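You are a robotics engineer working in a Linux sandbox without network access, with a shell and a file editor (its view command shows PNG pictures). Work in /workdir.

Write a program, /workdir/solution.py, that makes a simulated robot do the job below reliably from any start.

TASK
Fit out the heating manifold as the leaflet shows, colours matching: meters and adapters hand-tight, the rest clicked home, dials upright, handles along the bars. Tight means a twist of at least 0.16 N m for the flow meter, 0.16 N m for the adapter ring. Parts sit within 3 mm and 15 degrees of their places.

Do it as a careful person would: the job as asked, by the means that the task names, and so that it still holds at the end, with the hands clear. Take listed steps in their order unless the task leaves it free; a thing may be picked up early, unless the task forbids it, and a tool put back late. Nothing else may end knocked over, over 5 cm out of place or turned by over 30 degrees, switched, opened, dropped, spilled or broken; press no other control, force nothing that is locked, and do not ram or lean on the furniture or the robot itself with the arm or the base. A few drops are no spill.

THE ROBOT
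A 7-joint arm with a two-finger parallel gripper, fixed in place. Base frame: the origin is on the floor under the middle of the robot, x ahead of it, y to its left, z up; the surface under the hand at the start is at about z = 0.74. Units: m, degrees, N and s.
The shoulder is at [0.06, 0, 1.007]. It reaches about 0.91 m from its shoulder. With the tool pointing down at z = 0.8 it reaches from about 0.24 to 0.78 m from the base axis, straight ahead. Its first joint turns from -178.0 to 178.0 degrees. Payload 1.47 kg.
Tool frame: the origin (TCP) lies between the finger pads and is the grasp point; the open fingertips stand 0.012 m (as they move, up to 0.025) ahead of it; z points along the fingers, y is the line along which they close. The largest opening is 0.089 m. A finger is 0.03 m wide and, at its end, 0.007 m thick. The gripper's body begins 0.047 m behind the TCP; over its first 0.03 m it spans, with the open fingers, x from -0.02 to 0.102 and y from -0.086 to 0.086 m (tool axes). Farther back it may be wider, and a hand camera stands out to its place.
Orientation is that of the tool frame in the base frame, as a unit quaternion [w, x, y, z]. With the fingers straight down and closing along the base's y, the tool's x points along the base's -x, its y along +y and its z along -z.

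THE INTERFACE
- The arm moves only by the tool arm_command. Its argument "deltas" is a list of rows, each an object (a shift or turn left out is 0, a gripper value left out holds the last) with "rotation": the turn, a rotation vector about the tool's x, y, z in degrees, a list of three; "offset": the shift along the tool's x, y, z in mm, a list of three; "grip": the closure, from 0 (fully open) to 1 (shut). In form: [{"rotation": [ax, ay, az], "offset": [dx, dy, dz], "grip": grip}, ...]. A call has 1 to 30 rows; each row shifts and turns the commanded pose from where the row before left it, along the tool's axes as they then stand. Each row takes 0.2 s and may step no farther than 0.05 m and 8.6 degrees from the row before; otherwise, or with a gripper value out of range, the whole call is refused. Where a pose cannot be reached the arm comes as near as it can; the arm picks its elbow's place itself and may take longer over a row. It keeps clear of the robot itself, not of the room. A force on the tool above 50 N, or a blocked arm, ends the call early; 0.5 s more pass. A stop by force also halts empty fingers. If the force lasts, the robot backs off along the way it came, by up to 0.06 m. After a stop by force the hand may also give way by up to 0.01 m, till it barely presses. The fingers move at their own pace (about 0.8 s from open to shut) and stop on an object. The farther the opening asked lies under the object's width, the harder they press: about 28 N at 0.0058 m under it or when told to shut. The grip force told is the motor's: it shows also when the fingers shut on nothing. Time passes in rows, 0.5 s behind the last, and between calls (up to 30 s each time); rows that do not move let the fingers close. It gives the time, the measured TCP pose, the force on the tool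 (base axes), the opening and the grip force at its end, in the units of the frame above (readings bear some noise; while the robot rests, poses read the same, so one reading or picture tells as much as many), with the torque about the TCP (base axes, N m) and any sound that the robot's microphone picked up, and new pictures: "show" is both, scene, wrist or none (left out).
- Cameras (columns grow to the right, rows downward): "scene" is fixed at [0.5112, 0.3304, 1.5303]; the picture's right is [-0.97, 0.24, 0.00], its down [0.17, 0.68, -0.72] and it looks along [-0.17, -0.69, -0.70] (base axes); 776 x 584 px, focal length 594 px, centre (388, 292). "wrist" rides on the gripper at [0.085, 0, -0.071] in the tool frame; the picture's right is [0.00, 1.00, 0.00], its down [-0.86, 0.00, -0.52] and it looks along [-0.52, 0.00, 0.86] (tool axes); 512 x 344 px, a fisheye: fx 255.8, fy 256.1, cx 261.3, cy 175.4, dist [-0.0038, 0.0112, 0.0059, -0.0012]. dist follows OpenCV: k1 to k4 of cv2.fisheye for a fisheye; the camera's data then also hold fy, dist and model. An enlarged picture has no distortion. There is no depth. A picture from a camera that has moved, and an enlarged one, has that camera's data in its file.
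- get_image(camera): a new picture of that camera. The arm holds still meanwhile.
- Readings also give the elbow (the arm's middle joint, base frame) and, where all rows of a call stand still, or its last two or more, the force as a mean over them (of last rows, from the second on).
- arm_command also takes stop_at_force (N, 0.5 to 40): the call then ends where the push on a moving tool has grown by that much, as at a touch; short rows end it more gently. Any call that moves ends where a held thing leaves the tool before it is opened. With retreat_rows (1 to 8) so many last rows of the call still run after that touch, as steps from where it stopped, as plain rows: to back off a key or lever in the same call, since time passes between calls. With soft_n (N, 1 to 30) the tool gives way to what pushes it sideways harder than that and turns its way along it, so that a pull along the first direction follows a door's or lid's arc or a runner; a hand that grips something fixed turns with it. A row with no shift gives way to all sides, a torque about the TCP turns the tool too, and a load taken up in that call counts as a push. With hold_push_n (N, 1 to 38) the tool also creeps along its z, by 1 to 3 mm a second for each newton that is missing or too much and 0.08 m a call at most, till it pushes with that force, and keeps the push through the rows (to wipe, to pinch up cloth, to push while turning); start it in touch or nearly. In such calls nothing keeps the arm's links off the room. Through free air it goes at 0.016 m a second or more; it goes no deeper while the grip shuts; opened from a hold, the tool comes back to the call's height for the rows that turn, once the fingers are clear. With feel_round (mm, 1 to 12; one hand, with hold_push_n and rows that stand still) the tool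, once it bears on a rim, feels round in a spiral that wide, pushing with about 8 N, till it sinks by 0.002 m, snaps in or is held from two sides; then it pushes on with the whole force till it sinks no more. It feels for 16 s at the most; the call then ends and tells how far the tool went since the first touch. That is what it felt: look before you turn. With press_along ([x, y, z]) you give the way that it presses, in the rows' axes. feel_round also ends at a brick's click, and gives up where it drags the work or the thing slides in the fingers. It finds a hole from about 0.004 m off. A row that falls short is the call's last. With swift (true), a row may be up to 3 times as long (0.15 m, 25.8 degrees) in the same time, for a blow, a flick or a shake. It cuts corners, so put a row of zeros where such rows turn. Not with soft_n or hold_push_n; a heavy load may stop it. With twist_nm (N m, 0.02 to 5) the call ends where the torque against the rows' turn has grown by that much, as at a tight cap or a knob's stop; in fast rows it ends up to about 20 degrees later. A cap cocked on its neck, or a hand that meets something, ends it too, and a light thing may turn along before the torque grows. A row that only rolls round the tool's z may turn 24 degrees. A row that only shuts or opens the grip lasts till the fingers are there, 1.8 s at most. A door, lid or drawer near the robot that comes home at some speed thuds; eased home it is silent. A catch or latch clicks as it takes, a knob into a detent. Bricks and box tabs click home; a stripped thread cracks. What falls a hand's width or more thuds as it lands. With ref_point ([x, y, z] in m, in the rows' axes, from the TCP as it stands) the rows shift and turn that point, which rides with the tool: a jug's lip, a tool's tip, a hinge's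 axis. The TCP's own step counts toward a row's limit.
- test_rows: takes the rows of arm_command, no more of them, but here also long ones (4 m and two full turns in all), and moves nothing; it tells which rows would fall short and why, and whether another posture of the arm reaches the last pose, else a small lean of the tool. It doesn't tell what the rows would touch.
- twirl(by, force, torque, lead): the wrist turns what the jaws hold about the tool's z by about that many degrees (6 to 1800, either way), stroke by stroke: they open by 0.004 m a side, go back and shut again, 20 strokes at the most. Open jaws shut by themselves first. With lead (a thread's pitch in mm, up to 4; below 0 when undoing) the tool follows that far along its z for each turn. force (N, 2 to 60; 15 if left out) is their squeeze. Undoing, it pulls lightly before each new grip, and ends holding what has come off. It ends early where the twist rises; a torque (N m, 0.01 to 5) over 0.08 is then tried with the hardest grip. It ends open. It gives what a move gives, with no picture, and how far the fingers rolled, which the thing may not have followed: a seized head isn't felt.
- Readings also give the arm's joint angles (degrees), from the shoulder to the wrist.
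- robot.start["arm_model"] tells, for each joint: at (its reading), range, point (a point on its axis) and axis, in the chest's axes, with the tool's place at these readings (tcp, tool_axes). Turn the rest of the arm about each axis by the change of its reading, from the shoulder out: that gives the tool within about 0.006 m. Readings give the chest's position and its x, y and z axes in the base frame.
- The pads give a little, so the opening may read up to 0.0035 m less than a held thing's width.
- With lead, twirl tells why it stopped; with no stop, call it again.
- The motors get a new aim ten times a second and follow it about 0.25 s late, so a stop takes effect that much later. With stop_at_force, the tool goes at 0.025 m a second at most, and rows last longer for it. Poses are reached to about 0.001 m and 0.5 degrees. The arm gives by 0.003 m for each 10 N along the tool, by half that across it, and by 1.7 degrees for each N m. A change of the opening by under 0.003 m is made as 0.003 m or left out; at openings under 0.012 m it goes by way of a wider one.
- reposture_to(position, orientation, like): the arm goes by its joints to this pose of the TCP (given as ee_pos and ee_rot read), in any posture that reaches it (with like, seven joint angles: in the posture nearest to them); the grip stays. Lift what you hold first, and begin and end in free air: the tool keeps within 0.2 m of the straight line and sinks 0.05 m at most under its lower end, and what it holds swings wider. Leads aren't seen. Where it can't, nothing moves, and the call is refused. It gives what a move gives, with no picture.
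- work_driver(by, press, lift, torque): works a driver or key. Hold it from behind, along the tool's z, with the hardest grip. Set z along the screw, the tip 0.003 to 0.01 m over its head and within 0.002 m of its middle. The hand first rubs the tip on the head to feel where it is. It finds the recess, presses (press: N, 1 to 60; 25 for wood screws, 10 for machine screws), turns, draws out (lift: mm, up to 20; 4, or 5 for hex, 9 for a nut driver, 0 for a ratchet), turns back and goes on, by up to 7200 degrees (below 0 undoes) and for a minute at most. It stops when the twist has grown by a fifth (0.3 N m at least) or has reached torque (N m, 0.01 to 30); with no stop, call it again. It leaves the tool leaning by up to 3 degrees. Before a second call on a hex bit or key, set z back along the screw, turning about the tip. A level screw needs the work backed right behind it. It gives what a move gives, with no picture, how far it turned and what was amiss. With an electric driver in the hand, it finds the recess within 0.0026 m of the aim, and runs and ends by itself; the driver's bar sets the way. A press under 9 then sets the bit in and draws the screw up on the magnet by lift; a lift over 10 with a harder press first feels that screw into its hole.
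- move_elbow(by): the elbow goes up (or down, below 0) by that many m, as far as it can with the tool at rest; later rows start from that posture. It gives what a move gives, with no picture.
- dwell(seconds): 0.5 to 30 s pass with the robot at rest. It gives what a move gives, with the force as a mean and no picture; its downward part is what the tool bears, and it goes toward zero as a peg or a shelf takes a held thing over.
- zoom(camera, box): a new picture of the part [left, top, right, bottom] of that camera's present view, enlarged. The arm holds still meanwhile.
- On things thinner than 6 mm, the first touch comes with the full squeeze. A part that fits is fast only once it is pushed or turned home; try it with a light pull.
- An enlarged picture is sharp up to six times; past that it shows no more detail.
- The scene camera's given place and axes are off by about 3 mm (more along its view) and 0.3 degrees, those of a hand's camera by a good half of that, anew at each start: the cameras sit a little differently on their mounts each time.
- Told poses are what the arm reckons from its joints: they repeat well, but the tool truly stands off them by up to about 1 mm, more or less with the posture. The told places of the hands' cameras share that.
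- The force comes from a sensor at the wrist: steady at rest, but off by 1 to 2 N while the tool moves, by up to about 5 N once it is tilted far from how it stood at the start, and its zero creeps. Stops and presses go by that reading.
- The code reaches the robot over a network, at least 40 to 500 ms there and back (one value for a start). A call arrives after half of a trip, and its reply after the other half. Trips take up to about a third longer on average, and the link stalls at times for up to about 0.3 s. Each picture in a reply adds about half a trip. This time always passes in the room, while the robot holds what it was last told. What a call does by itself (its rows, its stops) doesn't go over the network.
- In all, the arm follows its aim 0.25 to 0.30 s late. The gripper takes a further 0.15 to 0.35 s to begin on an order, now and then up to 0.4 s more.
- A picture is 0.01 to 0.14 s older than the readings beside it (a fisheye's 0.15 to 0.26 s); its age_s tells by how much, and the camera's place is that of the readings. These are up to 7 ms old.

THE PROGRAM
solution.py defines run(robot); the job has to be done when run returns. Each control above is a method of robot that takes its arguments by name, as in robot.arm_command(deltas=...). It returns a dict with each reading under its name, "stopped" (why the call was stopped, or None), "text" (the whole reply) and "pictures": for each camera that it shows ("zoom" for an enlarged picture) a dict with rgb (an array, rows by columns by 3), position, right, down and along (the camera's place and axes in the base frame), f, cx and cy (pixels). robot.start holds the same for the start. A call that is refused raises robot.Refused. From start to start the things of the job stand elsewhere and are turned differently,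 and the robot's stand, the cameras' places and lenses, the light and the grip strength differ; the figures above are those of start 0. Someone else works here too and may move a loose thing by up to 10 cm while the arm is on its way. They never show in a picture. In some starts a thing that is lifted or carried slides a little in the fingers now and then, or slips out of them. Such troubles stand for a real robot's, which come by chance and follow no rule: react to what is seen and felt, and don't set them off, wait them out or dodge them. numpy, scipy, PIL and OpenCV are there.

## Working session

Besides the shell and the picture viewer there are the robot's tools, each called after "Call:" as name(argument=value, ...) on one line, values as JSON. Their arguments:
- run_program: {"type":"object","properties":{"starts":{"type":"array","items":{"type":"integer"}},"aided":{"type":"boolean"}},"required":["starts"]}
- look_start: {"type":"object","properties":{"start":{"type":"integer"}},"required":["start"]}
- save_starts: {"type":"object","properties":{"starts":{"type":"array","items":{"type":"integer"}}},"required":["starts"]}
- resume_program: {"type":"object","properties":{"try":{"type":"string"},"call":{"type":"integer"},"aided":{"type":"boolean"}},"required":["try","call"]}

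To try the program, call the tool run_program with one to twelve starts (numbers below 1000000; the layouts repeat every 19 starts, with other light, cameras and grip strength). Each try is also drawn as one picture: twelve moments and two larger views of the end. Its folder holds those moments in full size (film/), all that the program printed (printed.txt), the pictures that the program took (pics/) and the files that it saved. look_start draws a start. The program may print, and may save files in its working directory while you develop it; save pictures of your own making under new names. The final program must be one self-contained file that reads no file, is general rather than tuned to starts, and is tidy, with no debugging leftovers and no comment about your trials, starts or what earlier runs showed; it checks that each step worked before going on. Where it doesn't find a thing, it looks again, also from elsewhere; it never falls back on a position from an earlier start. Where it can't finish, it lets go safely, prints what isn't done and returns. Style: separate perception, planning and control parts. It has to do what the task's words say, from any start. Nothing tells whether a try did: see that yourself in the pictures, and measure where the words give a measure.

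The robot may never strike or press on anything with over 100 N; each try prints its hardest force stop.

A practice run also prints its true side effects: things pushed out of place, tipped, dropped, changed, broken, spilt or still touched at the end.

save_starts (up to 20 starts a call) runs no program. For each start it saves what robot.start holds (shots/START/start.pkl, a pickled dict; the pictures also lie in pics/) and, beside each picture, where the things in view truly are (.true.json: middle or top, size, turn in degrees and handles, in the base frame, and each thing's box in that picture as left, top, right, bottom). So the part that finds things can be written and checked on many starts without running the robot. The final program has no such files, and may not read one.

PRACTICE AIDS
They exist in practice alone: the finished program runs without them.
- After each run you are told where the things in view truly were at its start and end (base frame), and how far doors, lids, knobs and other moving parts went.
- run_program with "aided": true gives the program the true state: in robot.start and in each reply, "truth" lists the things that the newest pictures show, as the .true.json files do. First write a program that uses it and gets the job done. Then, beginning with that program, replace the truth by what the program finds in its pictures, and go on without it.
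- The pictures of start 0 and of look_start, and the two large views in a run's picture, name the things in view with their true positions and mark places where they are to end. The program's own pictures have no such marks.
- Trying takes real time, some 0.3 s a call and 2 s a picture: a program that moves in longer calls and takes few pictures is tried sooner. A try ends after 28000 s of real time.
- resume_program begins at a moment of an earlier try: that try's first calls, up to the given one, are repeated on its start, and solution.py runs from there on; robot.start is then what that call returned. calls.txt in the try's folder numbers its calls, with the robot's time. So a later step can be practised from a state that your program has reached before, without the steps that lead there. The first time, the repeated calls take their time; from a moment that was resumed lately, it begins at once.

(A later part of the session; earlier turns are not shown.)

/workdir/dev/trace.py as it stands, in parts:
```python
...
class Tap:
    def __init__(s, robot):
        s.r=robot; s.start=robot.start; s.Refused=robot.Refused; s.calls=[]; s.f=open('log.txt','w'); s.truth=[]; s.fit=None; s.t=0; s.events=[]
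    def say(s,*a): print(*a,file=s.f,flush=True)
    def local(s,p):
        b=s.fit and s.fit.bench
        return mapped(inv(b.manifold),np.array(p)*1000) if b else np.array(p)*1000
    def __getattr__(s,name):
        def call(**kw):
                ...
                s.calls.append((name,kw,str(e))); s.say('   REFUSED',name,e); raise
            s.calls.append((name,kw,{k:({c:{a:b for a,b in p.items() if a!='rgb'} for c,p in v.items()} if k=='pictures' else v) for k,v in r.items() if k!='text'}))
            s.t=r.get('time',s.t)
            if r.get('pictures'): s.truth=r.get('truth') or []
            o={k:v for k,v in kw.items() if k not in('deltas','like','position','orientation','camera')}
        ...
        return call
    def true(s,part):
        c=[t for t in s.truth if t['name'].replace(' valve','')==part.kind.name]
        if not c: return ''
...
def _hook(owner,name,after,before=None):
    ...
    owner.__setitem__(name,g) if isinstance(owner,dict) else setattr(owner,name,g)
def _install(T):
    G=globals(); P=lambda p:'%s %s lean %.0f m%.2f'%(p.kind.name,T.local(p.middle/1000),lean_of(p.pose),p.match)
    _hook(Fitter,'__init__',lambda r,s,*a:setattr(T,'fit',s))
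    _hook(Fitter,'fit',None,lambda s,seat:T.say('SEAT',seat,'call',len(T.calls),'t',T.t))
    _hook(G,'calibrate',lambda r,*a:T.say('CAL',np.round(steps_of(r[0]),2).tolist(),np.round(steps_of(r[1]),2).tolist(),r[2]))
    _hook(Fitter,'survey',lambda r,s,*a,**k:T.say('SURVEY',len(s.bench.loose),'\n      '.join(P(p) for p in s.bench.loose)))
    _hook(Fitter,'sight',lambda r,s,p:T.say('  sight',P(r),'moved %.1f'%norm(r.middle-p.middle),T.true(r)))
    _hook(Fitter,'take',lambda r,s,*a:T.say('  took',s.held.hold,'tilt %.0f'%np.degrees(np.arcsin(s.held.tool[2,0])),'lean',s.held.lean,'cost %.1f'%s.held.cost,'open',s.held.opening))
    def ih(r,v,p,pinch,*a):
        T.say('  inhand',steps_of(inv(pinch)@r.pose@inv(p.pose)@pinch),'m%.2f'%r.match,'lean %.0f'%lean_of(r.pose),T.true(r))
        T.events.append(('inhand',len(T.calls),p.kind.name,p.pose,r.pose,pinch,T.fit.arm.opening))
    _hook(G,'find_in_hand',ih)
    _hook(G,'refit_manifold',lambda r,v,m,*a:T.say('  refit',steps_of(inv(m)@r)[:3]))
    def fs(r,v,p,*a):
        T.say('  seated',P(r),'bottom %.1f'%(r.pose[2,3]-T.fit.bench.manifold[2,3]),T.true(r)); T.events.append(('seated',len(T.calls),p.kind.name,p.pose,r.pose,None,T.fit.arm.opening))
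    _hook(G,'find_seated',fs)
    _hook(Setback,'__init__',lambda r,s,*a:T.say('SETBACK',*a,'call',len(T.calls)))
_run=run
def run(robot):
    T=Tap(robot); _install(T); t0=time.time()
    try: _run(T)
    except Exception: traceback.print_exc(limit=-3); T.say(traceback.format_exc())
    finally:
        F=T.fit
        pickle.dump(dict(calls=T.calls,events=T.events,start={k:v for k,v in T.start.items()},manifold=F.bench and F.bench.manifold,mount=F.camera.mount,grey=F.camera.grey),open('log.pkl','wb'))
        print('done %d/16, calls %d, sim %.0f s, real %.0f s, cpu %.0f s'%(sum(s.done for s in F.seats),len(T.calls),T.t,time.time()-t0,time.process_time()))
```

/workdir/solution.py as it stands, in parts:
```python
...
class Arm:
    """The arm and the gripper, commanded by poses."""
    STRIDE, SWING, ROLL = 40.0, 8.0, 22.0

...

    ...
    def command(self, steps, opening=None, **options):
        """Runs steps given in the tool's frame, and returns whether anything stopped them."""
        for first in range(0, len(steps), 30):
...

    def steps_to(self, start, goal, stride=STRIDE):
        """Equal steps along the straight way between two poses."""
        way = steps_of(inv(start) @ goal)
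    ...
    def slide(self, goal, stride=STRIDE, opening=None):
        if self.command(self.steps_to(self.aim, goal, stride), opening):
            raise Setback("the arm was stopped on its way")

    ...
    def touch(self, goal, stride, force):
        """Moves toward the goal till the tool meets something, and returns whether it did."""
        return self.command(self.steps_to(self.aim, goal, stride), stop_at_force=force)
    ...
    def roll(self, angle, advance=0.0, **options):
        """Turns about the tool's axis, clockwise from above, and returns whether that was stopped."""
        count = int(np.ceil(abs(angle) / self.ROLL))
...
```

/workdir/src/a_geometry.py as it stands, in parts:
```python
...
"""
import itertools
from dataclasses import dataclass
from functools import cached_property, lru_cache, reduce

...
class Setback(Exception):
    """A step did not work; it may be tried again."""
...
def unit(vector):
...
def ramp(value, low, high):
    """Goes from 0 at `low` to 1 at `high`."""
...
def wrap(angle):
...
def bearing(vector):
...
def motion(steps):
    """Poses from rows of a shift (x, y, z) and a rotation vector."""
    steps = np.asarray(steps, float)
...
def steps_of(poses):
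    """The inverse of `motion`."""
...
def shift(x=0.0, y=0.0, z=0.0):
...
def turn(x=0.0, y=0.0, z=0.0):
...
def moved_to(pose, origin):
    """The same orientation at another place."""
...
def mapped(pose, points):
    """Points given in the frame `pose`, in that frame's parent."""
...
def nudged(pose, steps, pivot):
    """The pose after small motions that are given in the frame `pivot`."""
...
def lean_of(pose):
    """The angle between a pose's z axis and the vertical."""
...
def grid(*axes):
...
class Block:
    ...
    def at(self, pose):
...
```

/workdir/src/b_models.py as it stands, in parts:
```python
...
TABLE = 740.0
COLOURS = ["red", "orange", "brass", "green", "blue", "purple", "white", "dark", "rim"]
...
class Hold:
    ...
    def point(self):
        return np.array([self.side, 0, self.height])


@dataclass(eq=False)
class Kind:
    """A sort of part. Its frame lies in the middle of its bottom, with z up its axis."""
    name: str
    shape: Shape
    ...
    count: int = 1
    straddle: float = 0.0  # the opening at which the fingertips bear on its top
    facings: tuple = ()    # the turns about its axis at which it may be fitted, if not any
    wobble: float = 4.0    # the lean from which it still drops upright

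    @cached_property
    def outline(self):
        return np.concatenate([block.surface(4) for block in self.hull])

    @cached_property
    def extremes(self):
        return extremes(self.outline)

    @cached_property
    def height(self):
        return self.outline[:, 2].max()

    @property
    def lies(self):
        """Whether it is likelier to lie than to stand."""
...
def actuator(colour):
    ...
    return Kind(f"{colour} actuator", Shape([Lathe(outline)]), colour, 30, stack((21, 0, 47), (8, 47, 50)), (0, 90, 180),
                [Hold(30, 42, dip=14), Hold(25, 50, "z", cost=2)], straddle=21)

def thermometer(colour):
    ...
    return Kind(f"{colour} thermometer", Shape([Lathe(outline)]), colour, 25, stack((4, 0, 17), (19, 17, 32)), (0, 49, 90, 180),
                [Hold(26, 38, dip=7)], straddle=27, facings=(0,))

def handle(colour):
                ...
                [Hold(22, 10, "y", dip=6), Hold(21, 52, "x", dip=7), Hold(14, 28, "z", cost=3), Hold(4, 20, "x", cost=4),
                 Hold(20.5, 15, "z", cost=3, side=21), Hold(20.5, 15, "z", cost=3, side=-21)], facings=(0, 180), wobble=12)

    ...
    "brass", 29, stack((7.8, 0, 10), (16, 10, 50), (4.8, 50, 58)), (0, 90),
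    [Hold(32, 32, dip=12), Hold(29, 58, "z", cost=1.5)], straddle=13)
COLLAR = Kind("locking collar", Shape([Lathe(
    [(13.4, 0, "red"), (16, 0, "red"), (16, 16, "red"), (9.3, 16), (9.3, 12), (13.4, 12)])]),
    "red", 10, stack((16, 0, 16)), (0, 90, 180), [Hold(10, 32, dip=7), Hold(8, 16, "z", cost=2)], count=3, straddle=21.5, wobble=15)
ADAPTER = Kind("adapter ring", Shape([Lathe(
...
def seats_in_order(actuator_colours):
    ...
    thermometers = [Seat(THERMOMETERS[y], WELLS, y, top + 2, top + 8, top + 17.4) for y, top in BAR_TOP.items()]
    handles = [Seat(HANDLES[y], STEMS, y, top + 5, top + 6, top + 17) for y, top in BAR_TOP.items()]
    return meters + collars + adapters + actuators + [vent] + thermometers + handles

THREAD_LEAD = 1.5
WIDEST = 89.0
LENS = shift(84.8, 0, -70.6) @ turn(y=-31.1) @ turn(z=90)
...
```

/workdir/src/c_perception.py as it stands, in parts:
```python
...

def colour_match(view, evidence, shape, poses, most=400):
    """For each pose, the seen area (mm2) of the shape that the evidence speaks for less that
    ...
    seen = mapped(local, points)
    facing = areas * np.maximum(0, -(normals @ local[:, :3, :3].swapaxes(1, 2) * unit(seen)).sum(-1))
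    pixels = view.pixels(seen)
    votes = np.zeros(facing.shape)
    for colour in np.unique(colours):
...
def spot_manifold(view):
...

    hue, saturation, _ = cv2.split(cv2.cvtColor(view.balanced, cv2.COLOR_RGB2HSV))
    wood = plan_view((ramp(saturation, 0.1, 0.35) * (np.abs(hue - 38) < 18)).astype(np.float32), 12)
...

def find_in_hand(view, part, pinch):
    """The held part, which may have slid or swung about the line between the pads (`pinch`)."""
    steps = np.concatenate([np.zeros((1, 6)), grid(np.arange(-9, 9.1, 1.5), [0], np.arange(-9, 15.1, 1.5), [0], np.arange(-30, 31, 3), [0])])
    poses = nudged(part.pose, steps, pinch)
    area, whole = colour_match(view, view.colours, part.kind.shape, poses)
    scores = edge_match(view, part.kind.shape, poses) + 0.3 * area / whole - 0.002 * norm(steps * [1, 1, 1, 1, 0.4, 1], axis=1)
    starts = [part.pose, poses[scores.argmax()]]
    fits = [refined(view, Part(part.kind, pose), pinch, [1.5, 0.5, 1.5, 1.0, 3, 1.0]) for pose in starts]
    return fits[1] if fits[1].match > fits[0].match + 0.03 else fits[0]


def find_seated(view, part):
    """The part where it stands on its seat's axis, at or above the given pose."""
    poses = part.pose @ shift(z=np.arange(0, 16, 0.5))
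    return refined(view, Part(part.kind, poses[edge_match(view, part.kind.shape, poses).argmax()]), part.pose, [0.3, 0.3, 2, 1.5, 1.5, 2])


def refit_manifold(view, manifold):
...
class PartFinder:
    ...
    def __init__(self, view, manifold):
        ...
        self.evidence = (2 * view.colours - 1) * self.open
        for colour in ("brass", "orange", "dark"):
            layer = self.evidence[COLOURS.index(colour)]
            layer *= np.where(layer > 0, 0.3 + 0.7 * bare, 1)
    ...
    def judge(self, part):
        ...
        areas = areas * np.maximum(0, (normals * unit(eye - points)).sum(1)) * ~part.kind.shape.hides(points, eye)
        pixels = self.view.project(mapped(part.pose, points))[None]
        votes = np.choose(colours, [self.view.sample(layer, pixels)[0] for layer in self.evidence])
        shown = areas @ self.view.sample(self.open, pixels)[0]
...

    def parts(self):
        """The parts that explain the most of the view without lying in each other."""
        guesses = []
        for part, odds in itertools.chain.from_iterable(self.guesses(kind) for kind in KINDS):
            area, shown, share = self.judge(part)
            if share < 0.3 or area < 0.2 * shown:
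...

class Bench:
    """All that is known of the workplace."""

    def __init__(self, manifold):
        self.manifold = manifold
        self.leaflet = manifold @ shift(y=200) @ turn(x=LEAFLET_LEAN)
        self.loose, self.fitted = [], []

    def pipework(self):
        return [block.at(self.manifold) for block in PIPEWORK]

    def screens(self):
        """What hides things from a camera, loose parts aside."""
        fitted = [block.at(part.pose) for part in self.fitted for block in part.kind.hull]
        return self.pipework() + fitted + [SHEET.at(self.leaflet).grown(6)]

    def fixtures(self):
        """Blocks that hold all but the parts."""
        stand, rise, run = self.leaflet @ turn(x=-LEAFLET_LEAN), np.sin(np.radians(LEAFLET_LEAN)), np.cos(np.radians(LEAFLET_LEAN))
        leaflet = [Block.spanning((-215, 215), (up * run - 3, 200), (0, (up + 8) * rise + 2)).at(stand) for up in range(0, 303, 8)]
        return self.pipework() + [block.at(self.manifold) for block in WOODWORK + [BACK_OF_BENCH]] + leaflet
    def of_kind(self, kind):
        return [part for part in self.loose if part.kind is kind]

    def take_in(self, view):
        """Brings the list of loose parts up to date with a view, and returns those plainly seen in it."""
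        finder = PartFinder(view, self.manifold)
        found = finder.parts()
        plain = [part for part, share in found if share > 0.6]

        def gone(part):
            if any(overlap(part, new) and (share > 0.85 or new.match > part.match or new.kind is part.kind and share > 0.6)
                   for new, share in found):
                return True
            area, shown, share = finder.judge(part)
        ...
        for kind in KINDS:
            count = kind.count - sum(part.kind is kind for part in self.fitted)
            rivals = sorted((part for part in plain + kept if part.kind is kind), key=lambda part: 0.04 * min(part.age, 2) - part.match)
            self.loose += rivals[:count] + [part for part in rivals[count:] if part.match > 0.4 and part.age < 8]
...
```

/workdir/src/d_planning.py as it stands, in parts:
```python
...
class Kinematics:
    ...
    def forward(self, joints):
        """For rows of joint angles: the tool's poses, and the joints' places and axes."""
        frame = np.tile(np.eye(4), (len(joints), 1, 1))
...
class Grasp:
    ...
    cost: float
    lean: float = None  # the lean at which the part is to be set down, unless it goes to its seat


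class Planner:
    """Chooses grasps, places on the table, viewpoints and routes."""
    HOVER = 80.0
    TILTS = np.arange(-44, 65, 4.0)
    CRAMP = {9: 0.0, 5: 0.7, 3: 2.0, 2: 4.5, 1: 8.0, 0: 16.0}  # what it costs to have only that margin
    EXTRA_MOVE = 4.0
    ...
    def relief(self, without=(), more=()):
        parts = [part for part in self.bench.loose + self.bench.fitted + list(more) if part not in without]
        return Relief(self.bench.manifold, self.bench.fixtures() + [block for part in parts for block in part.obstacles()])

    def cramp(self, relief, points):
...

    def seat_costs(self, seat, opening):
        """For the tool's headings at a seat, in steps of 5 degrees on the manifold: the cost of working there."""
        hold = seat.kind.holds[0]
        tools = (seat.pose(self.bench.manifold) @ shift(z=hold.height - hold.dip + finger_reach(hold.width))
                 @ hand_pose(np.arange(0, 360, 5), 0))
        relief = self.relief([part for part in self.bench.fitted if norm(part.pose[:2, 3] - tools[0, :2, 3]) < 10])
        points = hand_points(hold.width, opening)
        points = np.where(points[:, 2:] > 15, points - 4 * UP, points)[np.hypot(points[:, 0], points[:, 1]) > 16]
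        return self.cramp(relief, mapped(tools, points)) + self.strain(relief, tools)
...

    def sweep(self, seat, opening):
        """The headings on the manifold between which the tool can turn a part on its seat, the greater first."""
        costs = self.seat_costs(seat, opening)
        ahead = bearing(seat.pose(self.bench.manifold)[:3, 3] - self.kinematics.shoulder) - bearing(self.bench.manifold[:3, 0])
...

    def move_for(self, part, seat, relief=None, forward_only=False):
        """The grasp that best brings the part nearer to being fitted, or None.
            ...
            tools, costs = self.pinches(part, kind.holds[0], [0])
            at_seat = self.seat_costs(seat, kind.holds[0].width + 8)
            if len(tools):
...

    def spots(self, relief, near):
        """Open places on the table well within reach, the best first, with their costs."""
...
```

```bash
cd /workdir && cp -r src src_v1 && cat > src/e_control.py <<'E'
# =============================================================================
# Control
# =============================================================================

class Arm:
    """The arm and the gripper, commanded by poses."""
    STRIDE, SWING, ROLL = 40.0, 8.0, 22.0
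    PAUSE = [np.zeros(6)]

    def __init__(self, robot):
        self.robot = robot
        self.clicks = 0
        self.note(robot.start)

    def note(self, reply):
        self.pose = shift(*1000 * np.array(reply["ee_pos"]))
        self.pose[:3, :3] = Rotation.from_quat(np.roll(reply["ee_rot"], -1)).as_matrix()
        self.joints = np.array(reply["joint angles"])
        self.opening = 1000 * reply["width"]
        self.twist = reply["moment"][2]
        self.clicks += any(sound in str(reply.get("heard")) for sound in ("snap", "click"))

    def command(self, steps, opening=None, **options):
        """Runs steps given in the tool's frame, and returns whether anything stopped them."""
        for first in range(0, len(steps), 30):
            rows = [{"offset": step[:3], "rotation": step[3:]} for step in np.array(steps[first:first + 30], float).tolist()]
            if opening is not None:
                rows[0]["grip"] = float(np.clip(1 - opening / WIDEST, 0, 1))
            try:
                reply = self.robot.arm_command(deltas=rows, **options)
            except self.robot.Refused as refusal:
                raise Setback(f"a move was refused ({refusal})") from refusal
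            self.note(reply)
            if reply["stopped"]:
                return True
        return False

    def steps_between(self, start, goal, stride=STRIDE):
        """Equal steps along the straight way between two poses."""
        way = steps_of(inv(start) @ goal)
        count = int(np.ceil(max(norm(way[:3]) / stride, norm(way[3:]) / self.SWING, 1e-6)))
        poses = start @ motion(np.linspace(0, 1, count + 1)[:, None] * way)
        return list(steps_of(inv(poses[:-1]) @ poses[1:]))

    def move(self, steps, opening=None):
        """Runs steps through free air and lets the arm come to rest."""
        if self.command(steps + self.PAUSE, opening):
            raise Setback("the arm was stopped on its way")

    def slide(self, goal, stride=25.0):
        self.move(self.steps_between(self.pose, goal, stride))

    def follow(self, route, opening=None):
        """Goes along closely spaced poses in as few steps as keep to them."""
        steps, last = [], self.pose
        for pose, following in zip(route, route[1:]):
            way = steps_of(inv(last) @ following)
            if norm(way[:3]) > self.STRIDE or norm(way[3:]) > self.SWING:
                steps, last = steps + self.steps_between(last, pose), pose
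        self.move(steps + self.steps_between(last, route[-1]), opening)

    def touch(self, goal, stride, force):
        """Moves toward the goal till the tool meets something, and returns whether it did."""
        return self.command(self.steps_between(self.pose, goal, stride), stop_at_force=force)

    def grip(self, opening):
        self.command(self.PAUSE, opening)

    def press(self, force):
        """Pushes along the tool for a second and gives way to the sides."""
        self.command(self.PAUSE * 5, hold_push_n=force, soft_n=3)

    def feel_round(self):
        """Bears on a rim and searches round it for the hole."""
        self.command(self.PAUSE * 5, hold_push_n=8, feel_round=3)
        self.press(1)

    def roll(self, angle, lead=0.0, swing=ROLL, **options):
        """Turns about the tool's axis, clockwise from above, and returns whether that was stopped."""
        count = int(np.ceil(abs(angle) / swing))
        return self.command([np.array([0, 0, lead / 360, 0, 0, 1]) * angle / count] * count + self.PAUSE, **options)

    def reposture(self, pose, joints):
        """Goes to a pose by the joints, if the robot sees a way."""
        quaternion = np.roll(Rotation.from_matrix(pose[:3, :3]).as_quat(), 1)
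        with contextlib.suppress(self.robot.Refused):
            self.note(self.robot.reposture_to(position=(pose[:3, 3] / 1000).tolist(), orientation=quaternion.tolist(), like=joints.tolist()))


class Cameras:
    """Takes pictures with the fixed camera and with the one on the gripper."""

    def __init__(self, robot, arm):
        self.robot, self.arm = robot, arm
        self.fisheye = View(robot.start["pictures"]["wrist"])
        self.mount, self.grey = np.eye(4), None

    def scene(self):
        return View(self.robot.get_image(camera="scene")["pictures"]["scene"])

    def from_hand(self, picture, screens):
        hand = [block.at(self.arm.pose) for block in finger_blocks(self.arm.opening) + HAND_BODY[:1]]
        return View(picture, self.mount, self.grey, hand + list(screens))

    def whole(self):
        return self.from_hand(self.robot.get_image(camera="wrist")["pictures"]["wrist"], ())

    def zoom(self, target, size, screens=()):
        """An enlarged picture of a square, of that many of the hand camera's pixels, round a point."""
        middle = self.fisheye.pixels(mapped(inv(self.arm.pose @ LENS @ self.mount), target))
        middle = np.clip(middle, size / 2, np.array(self.fisheye.rgb.shape[1::-1]) - size / 2)
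        box = np.concatenate([middle - size / 2, middle + size / 2]).astype(int).tolist()
        return self.from_hand(self.robot.zoom(camera="wrist", box=box)["pictures"]["zoom"], screens)


E
cat > src/f_job.py <<'E'
# =============================================================================
# The job
# =============================================================================

class Scout:
    """Gets about over the bench and looks at it."""
    # Places on the manifold to look down on, and from how high: the whole bench, then its nooks.
    OVERVIEW = [(0, 100, 420), (-340, 90, 420), (-340, -120, 420), (0, -130, 420), (340, -120, 420), (340, 90, 420)]
    NOOKS = [(-110, 0, 330), (60, 0, 330), (170, 160, 350), (-170, 160, 350), (-480, 170, 350), (-500, -150, 350),
             (-170, -210, 350), (170, -210, 350), (460, -190, 350), (460, 170, 350)]

    def __init__(self, robot):
        self.arm = Arm(robot)
        self.cameras = Cameras(robot, self.arm)
        self.bench = Bench()
        self.planner = Planner(Kinematics(robot.start), self.bench)
        self.held = None

    def rise(self, height):
        self.arm.slide(shift(z=height) @ self.arm.pose)

    def go(self, goal, opening=None):
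        """Moves over all things to a pose in free air."""
        self.planner.joints = self.arm.joints
        openings = {round(self.arm.opening), round(opening or self.arm.opening)}
        route = self.planner.route(self.arm.pose, goal, openings, self.held and self.held.carried)
        if not alike(route[0], self.arm.pose, 2):
            self.arm.slide(route[0])
        self.arm.follow(route, opening)
        if not alike(route[-1], self.arm.pose, 8):
            self.arm.slide(shift(z=80) @ self.arm.pose)
            raise Setback("the arm does not get there")
        self.arm.slide(goal)
        self.planner.joints = self.arm.joints
        self.check_grip()

    def check_grip(self):
        if self.held and self.arm.opening < self.held.hold.width - 5:
            raise Setback(f"the {self.held.carried.kind.name} slipped out of the fingers")

    def screens(self):
        """What hides the bench from the hand camera, loose parts and the hand aside."""
        held = self.held.carried.kind.hull if self.held else []
        return self.bench.screens() + [block.at(self.arm.pose @ self.held.carried.pose) for block in held]

    def look_down(self, place, height):
        """A view from that high over a place on the table."""
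        place = np.append(place[:2], TABLE)
        self.go(self.planner.viewpoint(place, height), None if self.held else WIDEST)
        return self.cameras.zoom(place, 256, self.screens())

    def find_manifold(self):
        """Finds it with the fixed camera, and measures it and the hand camera's mount from close by."""
        for side in (40, -40, 80, -80):
            rough, fit = spot_manifold(self.cameras.scene())
            if fit > 0.4:
                self.bench.place_manifold(rough)
                views = []
                for x, y, heading in ((-20, 0, 180), (-90, 0, 180), (0, -10, 90), (70, 0, 0), (-10, 10, -45)):
                    self.go(rough @ shift(x, y, 195) @ hand_pose(heading, 0), WIDEST)
                    views.append(self.cameras.zoom(mapped(rough, [x - 20 * np.cos(np.radians(heading)), 0, 80]), 256))
                manifold, mount, found = calibrate(views, rough)
                if found > 0.6:
                    self.bench.place_manifold(manifold)
                    self.cameras.mount = mount
                    return
            self.rise(TABLE + 380 - self.arm.pose[2, 3])
            self.arm.follow(turn(z=np.linspace(0, side, 60)) @ self.arm.pose)
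        raise Setback("the manifold is not to be seen")

    def read_leaflet(self):
        """The actuators' colours from the valve end on."""
        for height, offset in ((310, 180), (360, 140), (270, 220), (400, 220)):
            plan = mapped(self.bench.leaflet, PLAN_PANEL.pose[:3, 3])
            self.go(self.planner.viewpoint(plan, height, (35, 50, 65), [offset]), WIDEST)
            leaflet = find_leaflet(self.cameras.whole(), self.bench.manifold)
            if leaflet is not None:
                self.bench.leaflet = leaflet
                order = read_actuator_order(self.cameras.zoom(mapped(leaflet, PLAN_PANEL.pose[:3, 3]), 200), leaflet)
                if order:
                    return order
        raise Setback("the leaflet cannot be read")

    def survey(self):
        """Finds the loose parts."""
        views = [self.look_down(mapped(self.bench.manifold, [x, y, 0]), height) for x, y, height in self.OVERVIEW]
        self.cameras.grey = np.median([view.grey for view in views], 0)
        for view in views:
            view.grey = self.cameras.grey
            self.bench.take_in(view)
        self.search(KINDS, [(mapped(self.bench.manifold, [x, y, 0]), height) for x, y, height in self.NOOKS])

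    def search(self, kinds, places):
        """Looks down on one place after the other till no part of these kinds is missing."""
        for place, height in places:
            if not any(self.bench.missing(kind) > (self.held is not None and self.held.carried.kind is kind) for kind in kinds):
                return
            with contextlib.suppress(Setback):
                self.bench.take_in(self.look_down(place, height))

    def search_round(self, place, kind):
        """Looks at a place, and then farther and farther from it as long as such a part is missing."""
        with contextlib.suppress(Setback):
            self.bench.take_in(self.look_down(place, 330))
        places = [(mapped(self.bench.manifold, [x, y, 0]), height) for x, y, height in self.OVERVIEW + self.NOOKS]
        self.search([kind], sorted(places, key=lambda entry: norm((entry[0] - place)[:2]) - entry[1]))

    def sight(self, part):
        """The part as it shows now, from here or else from higher up."""
        for look in (lambda: self.cameras.zoom(part.middle, 280, self.screens()), lambda: self.look_down(part.middle, 330)):
            seen = [other for other in self.bench.take_in(look()) if other.kind is part.kind]
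            seen = min(seen, key=lambda other: norm(other.middle - part.middle), default=None)
            if seen and norm(seen.middle - part.middle) < 25:
                return seen
        self.bench.forget(part)
        raise Setback(f"the {part.kind.name} is not where it was")

    def look_at_held(self):
        """Measures how the part lies between the fingers, and returns whether it has slid there."""
        tool, carried = self.arm.pose, self.held.carried
        part = Part(carried.kind, tool @ carried.pose)
        view = self.cameras.zoom(part.middle, 190)
        seen, slid = find_in_hand(view, part, moved_to(tool, mapped(part.pose, self.held.hold.point)))
        self.held.carried = Part(carried.kind, inv(tool) @ with_dial_read(view, seen).pose, seen.match)
        return slid


class Handler(Scout):
    """Picks loose parts up, sets them down and stands them up."""

    def take(self, part, seat):
        """Picks a part up for its next move toward the seat."""
        for looks in range(6):
            grasp = self.planner.move_for(part, seat)
            if grasp is None:
                self.planner.shunned.append(part.pose)
                raise Setback(f"there is no way to grasp the {part.kind.name}")
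            if looks == 5 or looks and alike(self.planner.favoured, grasp.tool, 15):
                break
            self.go(self.planner.hover(grasp.tool, WIDEST), WIDEST)
            self.planner.favoured = grasp.tool
            part = self.sight(part)
        self.planner.favoured = None
        self.go(self.planner.hover(grasp.tool, grasp.opening), grasp.opening)
        self.planner.shunned.append(grasp.tool)
        if self.arm.touch(grasp.tool, 4, 5) and not alike(grasp.tool, self.arm.pose, 2):
            raise Setback(f"the hand met something on its way down to the {part.kind.name}")
        self.arm.grip(0)
        self.bench.forget(part)
        if abs(self.arm.opening - grasp.hold.width + 1) > 4:
            self.arm.grip(grasp.opening)
            raise Setback(f"the fingers did not close on the {part.kind.name}")
        self.planner.shunned.pop()
        grasp.carried = Part(part.kind, inv(self.arm.pose) @ part.pose)
        grasp.carried.pose[1, 3] -= mapped(grasp.carried.pose, grasp.hold.point)[1]
        self.held = grasp

    def release(self, gap):
        self.arm.grip(min(self.held.hold.width + 2 * gap, WIDEST))
        self.held = None

    def set_down(self, seat, near=None):
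        """Puts the held part on the table, upright if it can, and returns it."""
        held, width = self.held, self.held.hold.width
        for _ in range(3):
            lean = self.planner.attainable(held.carried, width, held.lean or 0)
            tool = self.planner.placing(held.carried, width, lean, seat, self.arm.pose[:3, 3] if near is None else near)
            spot = mapped(tool, held.carried.middle)
            self.go(shift(z=Planner.HOVER) @ tool)
            if not self.look_at_held():
                break
        tool = self.planner.lowered(held.carried, width, lean, heading_of(tool), spot)
        self.arm.slide(shift(z=Planner.HOVER - 5) @ tool)
        if self.arm.touch(shift(z=4) @ tool, 4, 5) and not alike(tool, self.arm.pose, 9):
            self.planner.shunned.append(tool)
            raise Setback("something is in the way on the table")
        self.arm.touch(shift(z=-6) @ tool, 0.8, 2.5)
        self.check_grip()
        part = Part(held.carried.kind, came_to_rest(Part(held.carried.kind, self.arm.pose @ held.carried.pose), lean), 0.6)
        self.release(8)
        self.bench.loose.append(part)
        self.rise(30)
        return part

    def make_room(self, part):
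        """Moves loose parts aside that hinder grasping this one."""
        for _ in range(3):
            other = self.planner.hindrance(part)
            if other is None:
                return
            self.take(other, self.bench.seat_for(other.kind))
            self.set_down(self.bench.seat_for(other.kind), part.middle + 300 * unit(other.middle - part.middle))
            part = min(self.bench.of_kind(part.kind) or [part], key=lambda known: norm(known.middle - part.middle))

    def fetch(self, seat):
        """Gets a part for the seat into the hand, upright and held from above."""
        if not self.bench.of_kind(seat.kind):
            self.search_round(seat.pose(self.bench.manifold)[:3, 3], seat.kind)
        if not self.bench.of_kind(seat.kind):
            raise Setback(f"no {seat.kind.name} is to be seen")
        self.make_room(self.planner.next_part(seat))
        part = self.planner.next_part(seat)
        for _ in range(6):
            self.take(part, seat)
            if self.held.lean is None:
                return
            part = self.set_down(seat)
        raise Setback(f"the {seat.kind.name} does not come to stand")


class Fitter(Handler):
    """Fits the parts one by one."""
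    TIGHT = 0.26
    ATTEMPTS = 8

    def tool_at(self, seat, heading, height):
        """The tool's pose at which the held part stands upright on the seat's axis at that height."""
        carried = self.held.carried.pose
        return seat.pose(self.bench.manifold, height) @ turn(z=heading + bearing((hand_pose(0, 0) @ carried)[:3, 0])) @ inv(carried)

    def held_height(self):
        return (inv(self.bench.manifold) @ self.arm.pose @ self.held.carried.pose)[2, 3]

    def insert(self, seat):
        """Brings the held part onto its seat."""
        self.go(self.tool_at(seat, self.planner.fitting_heading(seat, self.held.carried), seat.mouth + 36))
        self.look_at_held()
        if not self.held.square:
            raise Setback(f"the {seat.kind.name} has slid in the fingers")
        mouth = seat.pose(self.bench.manifold, BAR_TOP[seat.y] + 10)[:3, 3]
        self.bench.manifold = refit_manifold(self.cameras.zoom(mouth, 200, self.screens()[len(PIPEWORK):]), self.bench.measured)
        heading = self.planner.fitting_heading(seat, self.held.carried)
        self.arm.slide(self.tool_at(seat, heading, seat.mouth + 30))
        if self.arm.touch(self.tool_at(seat, heading, seat.mouth + 4), 4, 5):
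            raise Setback("something is in the way over the seat")
        self.arm.touch(self.tool_at(seat, heading, seat.rest - 3), 1.5 if seat.mouth < seat.rest + 20 else 2.5, 3)
        if self.held_height() > seat.rest + 2:
            self.arm.feel_round()
        self.check_grip()
        if self.held_height() > seat.rest + 2.5:
            raise Setback(f"the {seat.kind.name} does not go onto its seat")

    def regrip(self, seat, heading, height):
        """Shuts the open fingers on the part that stands on the seat at that height."""
        hold = seat.kind.holds[0]
        tool = seat.pose(self.bench.manifold, height + hold.tcp_height) @ hand_pose(heading, 0)
        self.arm.slide(tool, 10)
        self.arm.grip(0)
        self.held = Grasp(tool, Part(seat.kind, inv(self.arm.pose) @ seat.pose(self.bench.manifold, height)), hold, hold.width + 7, 0)
        self.check_grip()

    def heading(self):
        return heading_of(inv(self.bench.manifold) @ self.arm.pose)

    def comes_off(self):
        """Tries the held part with a light pull."""
        return not self.arm.touch(shift(z=6) @ self.arm.pose, 0.4, 3)

    def push(self, seat, forces, clicks, sinking):
        """Pushes ever harder till the part clicks or the tool has sunk by that much."""
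        floor = self.arm.pose[2, 3] - sinking - seat.rest + seat.home
        for force in forces:
            if self.arm.clicks == clicks and self.arm.pose[2, 3] > floor:
                self.arm.press(force)

    def click(self, seat, clicks):
        """Presses the part home: in the fingers, and if that is not enough with the fingertips on its top."""
        self.push(seat, (10, 16, 22, 27, 32), clicks, 4)
        self.arm.press(1)
        self.release(4)
        if self.arm.clicks > clicks:
            return
        heading, kind = self.heading(), seat.kind
        top = seat.pose(self.bench.manifold, seat.rest + kind.shoulder + finger_reach(kind.straddle)) @ hand_pose(heading, 0)
        self.rise(top[2, 3] + 12 - self.arm.pose[2, 3])
        self.arm.grip(kind.straddle)
        self.arm.slide(shift(z=9) @ top)
        self.arm.touch(shift(z=-12) @ top, 1, 4)
        self.push(seat, (20, 30, 38, 38), clicks, 6)
        if self.arm.clicks == clicks:
            self.arm.touch(shift(z=-5) @ self.arm.pose, 0.4, 8)
        self.arm.press(1)
        self.rise(15)
        if self.arm.clicks == clicks:
            self.arm.grip(kind.holds[0].width + 8)
            self.regrip(seat, heading, seat.rest)
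            if self.comes_off():
                raise Setback(f"the {kind.name} does not click")
            self.release(4)

    def wind_back(self, seat, start, end, turned):
        """Lets go of the part, turns the hand from the `start` heading's side to `end`, and takes hold again."""
        self.release(3.5)
        self.arm.roll((self.heading() - start + 180) % 360 - 180 + start - end)
        self.regrip(seat, end, max(seat.rest - turned * THREAD_LEAD / 360, seat.home))

    def tighten(self):
        """Turns on in small steps as long as the twist rises, and returns whether the part got tight."""
        slack, twists = self.arm.twist, []
        while len(twists) < 14 and (len(twists) < 4 or twists[-1] > 0.1):
            self.arm.roll(3)
            twists.append(self.arm.twist - slack)
            if twists[-1] > self.TIGHT:
                return True
        return np.mean(twists[-4:]) > 0.8 * self.TIGHT

    def screw(self, seat):
        """Starts the thread under a light push, and turns the part in stroke by stroke."""
        first, last = self.planner.sweep(seat)
        middle, turned, tight = (first + last) / 2, 0.0, False

        def left():
            return wrap(self.heading() - middle) + middle - last

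        before = left()
        poses = nudged(self.arm.pose, np.outer(np.linspace(0, -before, int(before / 8) + 2), np.eye(6)[5]), seat.pose(self.bench.manifold))
        stopped = self.arm.command(steps_of(inv(poses[:-1]) @ poses[1:]), hold_push_n=4, twist_nm=0.14)
        self.arm.press(1)
        while not tight and turned < 1.5 * THREAD_TURN:
            turned += before - left()
            self.wind_back(seat, middle, first, turned)
            before = left()
            tight = stopped and self.tighten()
            if not tight:
                swing = Arm.ROLL if turned + before < 0.9 * THREAD_TURN else 10
                stopped = self.arm.roll(left(), THREAD_LEAD, swing, twist_nm=0.14)
        if tight and turned > 0.8 * THREAD_TURN:
            self.release(3.5)
            return
        for turned in np.arange(min(turned, THREAD_TURN), -120, last - first):
            self.wind_back(seat, middle, last, turned)
            self.arm.roll(last - first, THREAD_LEAD)
        if not self.comes_off():
            self.release(3.5)
        raise Setback(f"the {seat.kind.name} {'is cocked on its thread' if tight else 'does not get tight'}")

    def fit(self, seat):
        self.fetch(seat)
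        clicks = self.arm.clicks
        self.insert(seat)
        if seat.screwed:
            self.screw(seat)
        else:
            self.click(seat, clicks)
        seat.done = True
        self.rise(50)

    def recover(self, seat):
        """Gets the hand clear and empty, and looks at what has become of things."""
        self.planner.favoured = None
        place = self.arm.pose[:3, 3]
        for _ in range(4):
            try:
                if self.held and self.arm.opening < self.held.hold.width - 5:
                    self.held = None
                if self.arm.touch(shift(z=40) @ self.arm.pose, 4, 12) and self.held:
                    self.release(4)
                if self.held:
                    self.set_down(self.bench.seat_for(self.held.carried.kind))
                self.search_round(place, seat.kind)
                return
            except Setback as setback:
                print(f"{setback}; trying again")

    def attempt(self, step, seat, done):
        for _ in range(self.ATTEMPTS):
            try:
                if not done():
                    step()
                return
            except Setback as setback:
                print(f"{seat}: {setback}; trying again")
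                self.recover(seat)

    def bring_out(self, seat):
        """Moves the parts for this seat into the open that the ones fitted before would shut in."""
        for _ in range(seat.kind.count):
            part = self.planner.to_be_shut_in(seat)
            if part is None:
                return
            self.make_room(part)
            self.take(min(self.bench.of_kind(part.kind) or [part], key=lambda known: norm(known.middle - part.middle)), seat)
            self.set_down(seat)

    def work(self):
        self.find_manifold()
        self.bench.seats = seats_in_order(self.read_leaflet())
        self.survey()
        for seat in {seat.kind: seat for seat in self.bench.seats}.values():
            self.attempt(lambda: self.bring_out(seat), seat, lambda: False)
        for seat in self.bench.seats:
            if seat.on is None or seat.on.done:
                self.attempt(lambda: self.fit(seat), seat, lambda: seat.done)
        self.rise(80)


def run(robot):
    fitter = Fitter(robot)
    try:
        fitter.work()
    except Setback as setback:
        print(f"Stopped: {setback}")
    for seat in fitter.bench.seats:
        if not seat.done:
            print(f"Not done: {seat}")
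E
python3 - <<'E'
import re
def sub(f,a,b,n=1):
    s=open(f).read(); assert s.count(a)>=1,(f,a); open(f,'w').write(s.replace(a,b) if n==0 else s.replace(a,b,n))
A='src/a_geometry.py';B='src/b_models.py';C='src/c_perception.py';D='src/d_planning.py'
sub(A,"import itertools\n","import contextlib\nimport itertools\n"); sub(A,"lru_cache, reduce","lru_cache")
sub(B,"""        return np.array([self.side, 0, self.height])
""","""        return np.array([self.side, 0, self.height])

    @property
    def tcp_height(self):
        \"\"\"How high the TCP is over the part's bottom when it is held so from above.\"\"\"
        return self.height - self.dip + finger_reach(self.width)
""")
sub(B,"    straddle: float = 0.0  # the opening at which the fingertips bear on its top\n","    straddle: float = 0.0  # the opening at which the fingertips bear on it ...\n    shoulder: float = 0.0  # ... and at what height\n")
sub(B,"straddle=21)","straddle=21, shoulder=47)"); sub(B,"straddle=27,","straddle=27, shoulder=32,"); sub(B,"side=-21)], facings","side=-21)], shoulder=28, facings")
sub(B,"straddle=13)","straddle=14, shoulder=50)"); sub(B,"straddle=21.5,","straddle=21.5, shoulder=16,")
sub(B,"THREAD_LEAD = 1.5\n","THREAD_LEAD, THREAD_TURN = 1.5, 1080.0\n")
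sub(B,"top + 5, top + 6, top + 17)","top + 6, top + 7, top + 17)")
# perception
sub(C,"""    facing = areas * np.maximum(0, -(normals @ local[:, :3, :3].swapaxes(1, 2) * unit(seen)).sum(-1))
""","""    facing = areas * np.maximum(0, -(normals @ local[:, :3, :3].swapaxes(1, 2) * unit(seen)).sum(-1))
    facing *= telling(colours, poses[:, 2, :3] @ normals.T)
""")
sub(C,"def colour_match(","""def telling(colours, upward):
    \"\"\"How much a surface's colour tells: white that faces sideways looks as grey as the table.\"\"\"
    return np.where(colours == COLOURS.index("white"), ramp(upward, 0.05, 0.45), 1)


def colour_match(""")
sub(C,"""        pixels = self.view.project(mapped(part.pose, points))[None]
        votes = np.choose""","""        areas *= telling(colours, normals @ part.pose[2, :3])
        pixels = self.view.project(mapped(part.pose, points))[None]
        votes = np.choose""")
sub(C,"""        for colour in ("brass", "orange", "dark"):
""","""        pale_brass = (2 * view.tint(44, 9, 0.3) - 1) * self.open
        self.evidence[COLOURS.index("brass")] += bare * (pale_brass - self.evidence[COLOURS.index("brass")])
        for colour in ("brass", "orange", "dark"):
""")
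sub(C,'''    @cached_property
    def colours(self):
        """For each of COLOURS, how much each pixel looks like it, from 0 to 1."""
        hue, saturation, value = cv2.split(cv2.cvtColor(self.balanced, cv2.COLOR_RGB2HSV))
        lit = ramp(value, 0.1, 0.2)

        def tint(middle, width, least):
            return ramp(np.abs(wrap(hue - middle)), width + 5, width) * ramp(saturation, least - 0.1, least + 0.1) * lit

''','''    @cached_property
    def hsv(self):
        return cv2.split(cv2.cvtColor(self.balanced, cv2.COLOR_RGB2HSV))

    def tint(self, middle, width, least):
        """How well each pixel lies in a range of hues with at least that saturation, from 0 to 1."""
        hue, saturation, value = self.hsv
        return ramp(np.abs(wrap(hue - middle)), width + 5, width) * ramp(saturation, least - 0.1, least + 0.1) * ramp(value, 0.1, 0.2)

    @cached_property
    def colours(self):
        """For each of COLOURS, how much each pixel looks like it, from 0 to 1."""
        (_, saturation, value), tint = self.hsv, self.tint
''')
sub(C,"cv2.split(cv2.cvtColor(view.balanced, cv2.COLOR_RGB2HSV))","view.hsv",0)
s=open(C).read()
a=s.index("def find_in_hand"); b=s.index("def find_seated")
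s=s[:a]+'''def find_in_hand(view, part, pinch):
    """The held part, and whether it has slid or swung about the line between the pads (`pinch`)."""
    def best_of(steps, spread):
        poses = nudged(part.pose, steps[np.argsort(norm(steps, axis=1))], pinch)
        area, whole = colour_match(view, view.colours, part.kind.shape, poses)
        pose = poses[np.argmax(edge_match(view, part.kind.shape, poses) + 0.3 * area / whole)]
        return refined(view, Part(part.kind, pose), pinch, spread, (0.7, 0.5, 0.4, 0.4))

    steady = best_of(grid(np.arange(-4, 4.1, 0.5), [0], [0], [0], [0], [0]), [1, 0.3, 0.2, 0.15, 0.2, 0.5])
    slid = best_of(grid(np.arange(-9, 9.1, 1.5), [0], np.arange(-12, 18.1, 1.5), [0], np.arange(-39, 40, 3), [0]), [1.5, 0.3, 1.5, 0.3, 3, 0.5])
    change = steps_of(inv(pinch) @ slid.pose @ inv(steady.pose) @ pinch)
    if slid.match > steady.match + 0.1 and (norm(change[:3]) > 2 or abs(change[4]) > 3):
        return slid, True
    return steady, False


'''+s[b:]
s=s.replace('''    def parts(self):
        """The parts that explain the most of the view without lying in each other."""
        guesses = []
        for part, odds in itertools.chain.from_iterable(self.guesses(kind) for kind in KINDS):
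''','''    def parts(self, expected=()):
        """The parts that explain the most of the view without lying in each other, and the shares of them that show."""
        known = [(Part(part.kind, part.pose), 1.0) for part in expected if self.view.contains(self.view.project(part.middle))]
        guesses = []
        for part, odds in itertools.chain(known, *(self.guesses(kind) for kind in KINDS)):
''')
a=s.index("class Bench:"); b=s.index("    def pipework(self)")
s=s[:a]+'''class Bench:
    """All that is known of the workplace."""

    def __init__(self):
        self.manifold = self.measured = self.leaflet = None
        self.loose, self.seats = [], []

    def place_manifold(self, pose):
        self.manifold = self.measured = pose
        self.leaflet = pose @ shift(y=200) @ turn(x=LEAFLET_LEAN)

    @property
    def fitted(self):
        return [Part(seat.kind, seat.pose(self.manifold)) for seat in self.seats if seat.done]

    def seat_for(self, kind):
        """The next seat to be filled with such a part."""
        return min((seat for seat in self.seats if seat.kind is kind), key=lambda seat: seat.done)

'''+s[b:]
s=s.replace('''        return [part for part in self.loose if part.kind is kind]
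''','''        return [part for part in self.loose if part.kind is kind]

    def unfitted(self, kind):
        return kind.count - sum(seat.done for seat in self.seats if seat.kind is kind)

    def missing(self, kind):
        """How many such parts are neither fitted nor surely known on the bench."""
        return self.unfitted(kind) - sum(part.match > 0.36 for part in self.of_kind(kind))

    def forget(self, part):
        self.loose = [other for other in self.loose if other is not part]
''')
s=s.replace("found = finder.parts()\n","found = finder.parts(self.loose)\n")
s=s.replace("(share > 0.85 or new.match > part.match or new.kind is part.kind and share > 0.6)\n                   for new, share in found):","share > (0.6 if new.match > part.match or new.kind is part.kind else 0.9) for new, share in found):")
s=s.replace("            count = kind.count - sum(part.kind is kind for part in self.fitted)\n","            count = self.unfitted(kind)\n")
open(C,'w').write(s)
# planning
sub(D,"""unless it goes to its seat
""","""unless it goes to its seat

    @property
    def square(self):
        \"\"\"Whether the part lies along the tool, and deep enough between the fingers to be fitted.\"\"\"
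        depth = finger_reach(self.hold.width) - mapped(self.carried.pose, self.hold.point)[2]
        return lean_of(self.carried.pose) > 176 and 1 < depth < self.hold.dip + 4
""")
sub(D,"""        parts = [part for part in self.bench.loose + self.bench.fitted + list(more) if part not in without]
        return Relief(self.bench.manifold, self.bench.fixtures() + [block for part in parts for block in part.obstacles()])
""","""        \"\"\"The heights of all things on the bench, without some loose parts or seats and with more seats filled.\"\"\"
        seats = [seat for seat in self.bench.seats if seat.done or seat in more]
        parts = [part for part in self.bench.loose if part not in without]
        parts += [Part(seat.kind, seat.pose(self.bench.manifold)) for seat in seats if seat not in without]
        return Relief(self.bench.manifold, self.bench.fixtures() + [block for part in parts for block in part.obstacles()])
""")
sub(D,"""        tools = (seat.pose(self.bench.manifold) @ shift(z=hold.height - hold.dip + finger_reach(hold.width))
                 @ hand_pose(np.arange(0, 360, 5), 0))
        relief = self.relief([part for part in self.bench.fitted if norm(part.pose[:2, 3] - tools[0, :2, 3]) < 10])
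        points = hand_points(hold.width, opening)
""","""        tools = seat.pose(self.bench.manifold, seat.home + hold.tcp_height) @ hand_pose(np.arange(0, 360, 5), 0)
        relief = self.relief([seat, seat.on])
        points = hand_points(hold.width, hold.width + 8)
""")
sub(D,"def seat_costs(self, seat, opening):","def seat_costs(self, seat):"); sub(D,"self.seat_costs(seat, kind.holds[0].width + 8)","self.seat_costs(seat)")
sub(D,"def sweep(self, seat, opening):","def sweep(self, seat):"); sub(D,"self.seat_costs(seat, opening)","self.seat_costs(seat)")
sub(D,"""    def move_for(self""","""    def fitting_heading(self, seat, carried):
        \"\"\"The tool's heading on the manifold at which to bring a part held so onto its seat.\"\"\"
        if seat.screwed:
            return self.sweep(seat)[0]
        (heading,), (cost,) = self.seat_heading(seat, self.seat_costs(seat), carried.pose[None])
        if not np.isfinite(cost):
            raise Setback("there is no room for the hand at the seat")
        return heading

    def move_for(self""")
sub(D,"""    def spots(self""","""    def effort(self, part, without=(), more=()):
        \"\"\"The cost of a part's next move on the bench as `relief` changes it.\"\"\"
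        grasp = self.move_for(part, self.bench.seat_for(part.kind), self.relief([part, *without], more))
        return grasp.cost if grasp else 100.0

    def next_part(self, seat):
        \"\"\"The loose part to be fetched for a seat.\"\"\"
        def cost(part):
            failures = sum(norm(pose[:2, 3] - part.middle[:2]) < 40 for pose in self.shunned)
            way = norm(part.middle - seat.pose(self.bench.manifold)[:3, 3])
            return way / 300 + (not part.upright) + 2 * failures + 3 * ramp(part.match, 0.42, 0.3)

        return min(self.bench.of_kind(seat.kind), key=cost)

    def hindrance(self, part):
        \"\"\"A loose part that is worth moving to get at this one, or None.\"\"\"
        near = [other for other in self.bench.loose if other is not part and norm(other.middle - part.middle) < 170]
        effort = self.effort(part) if near else 0
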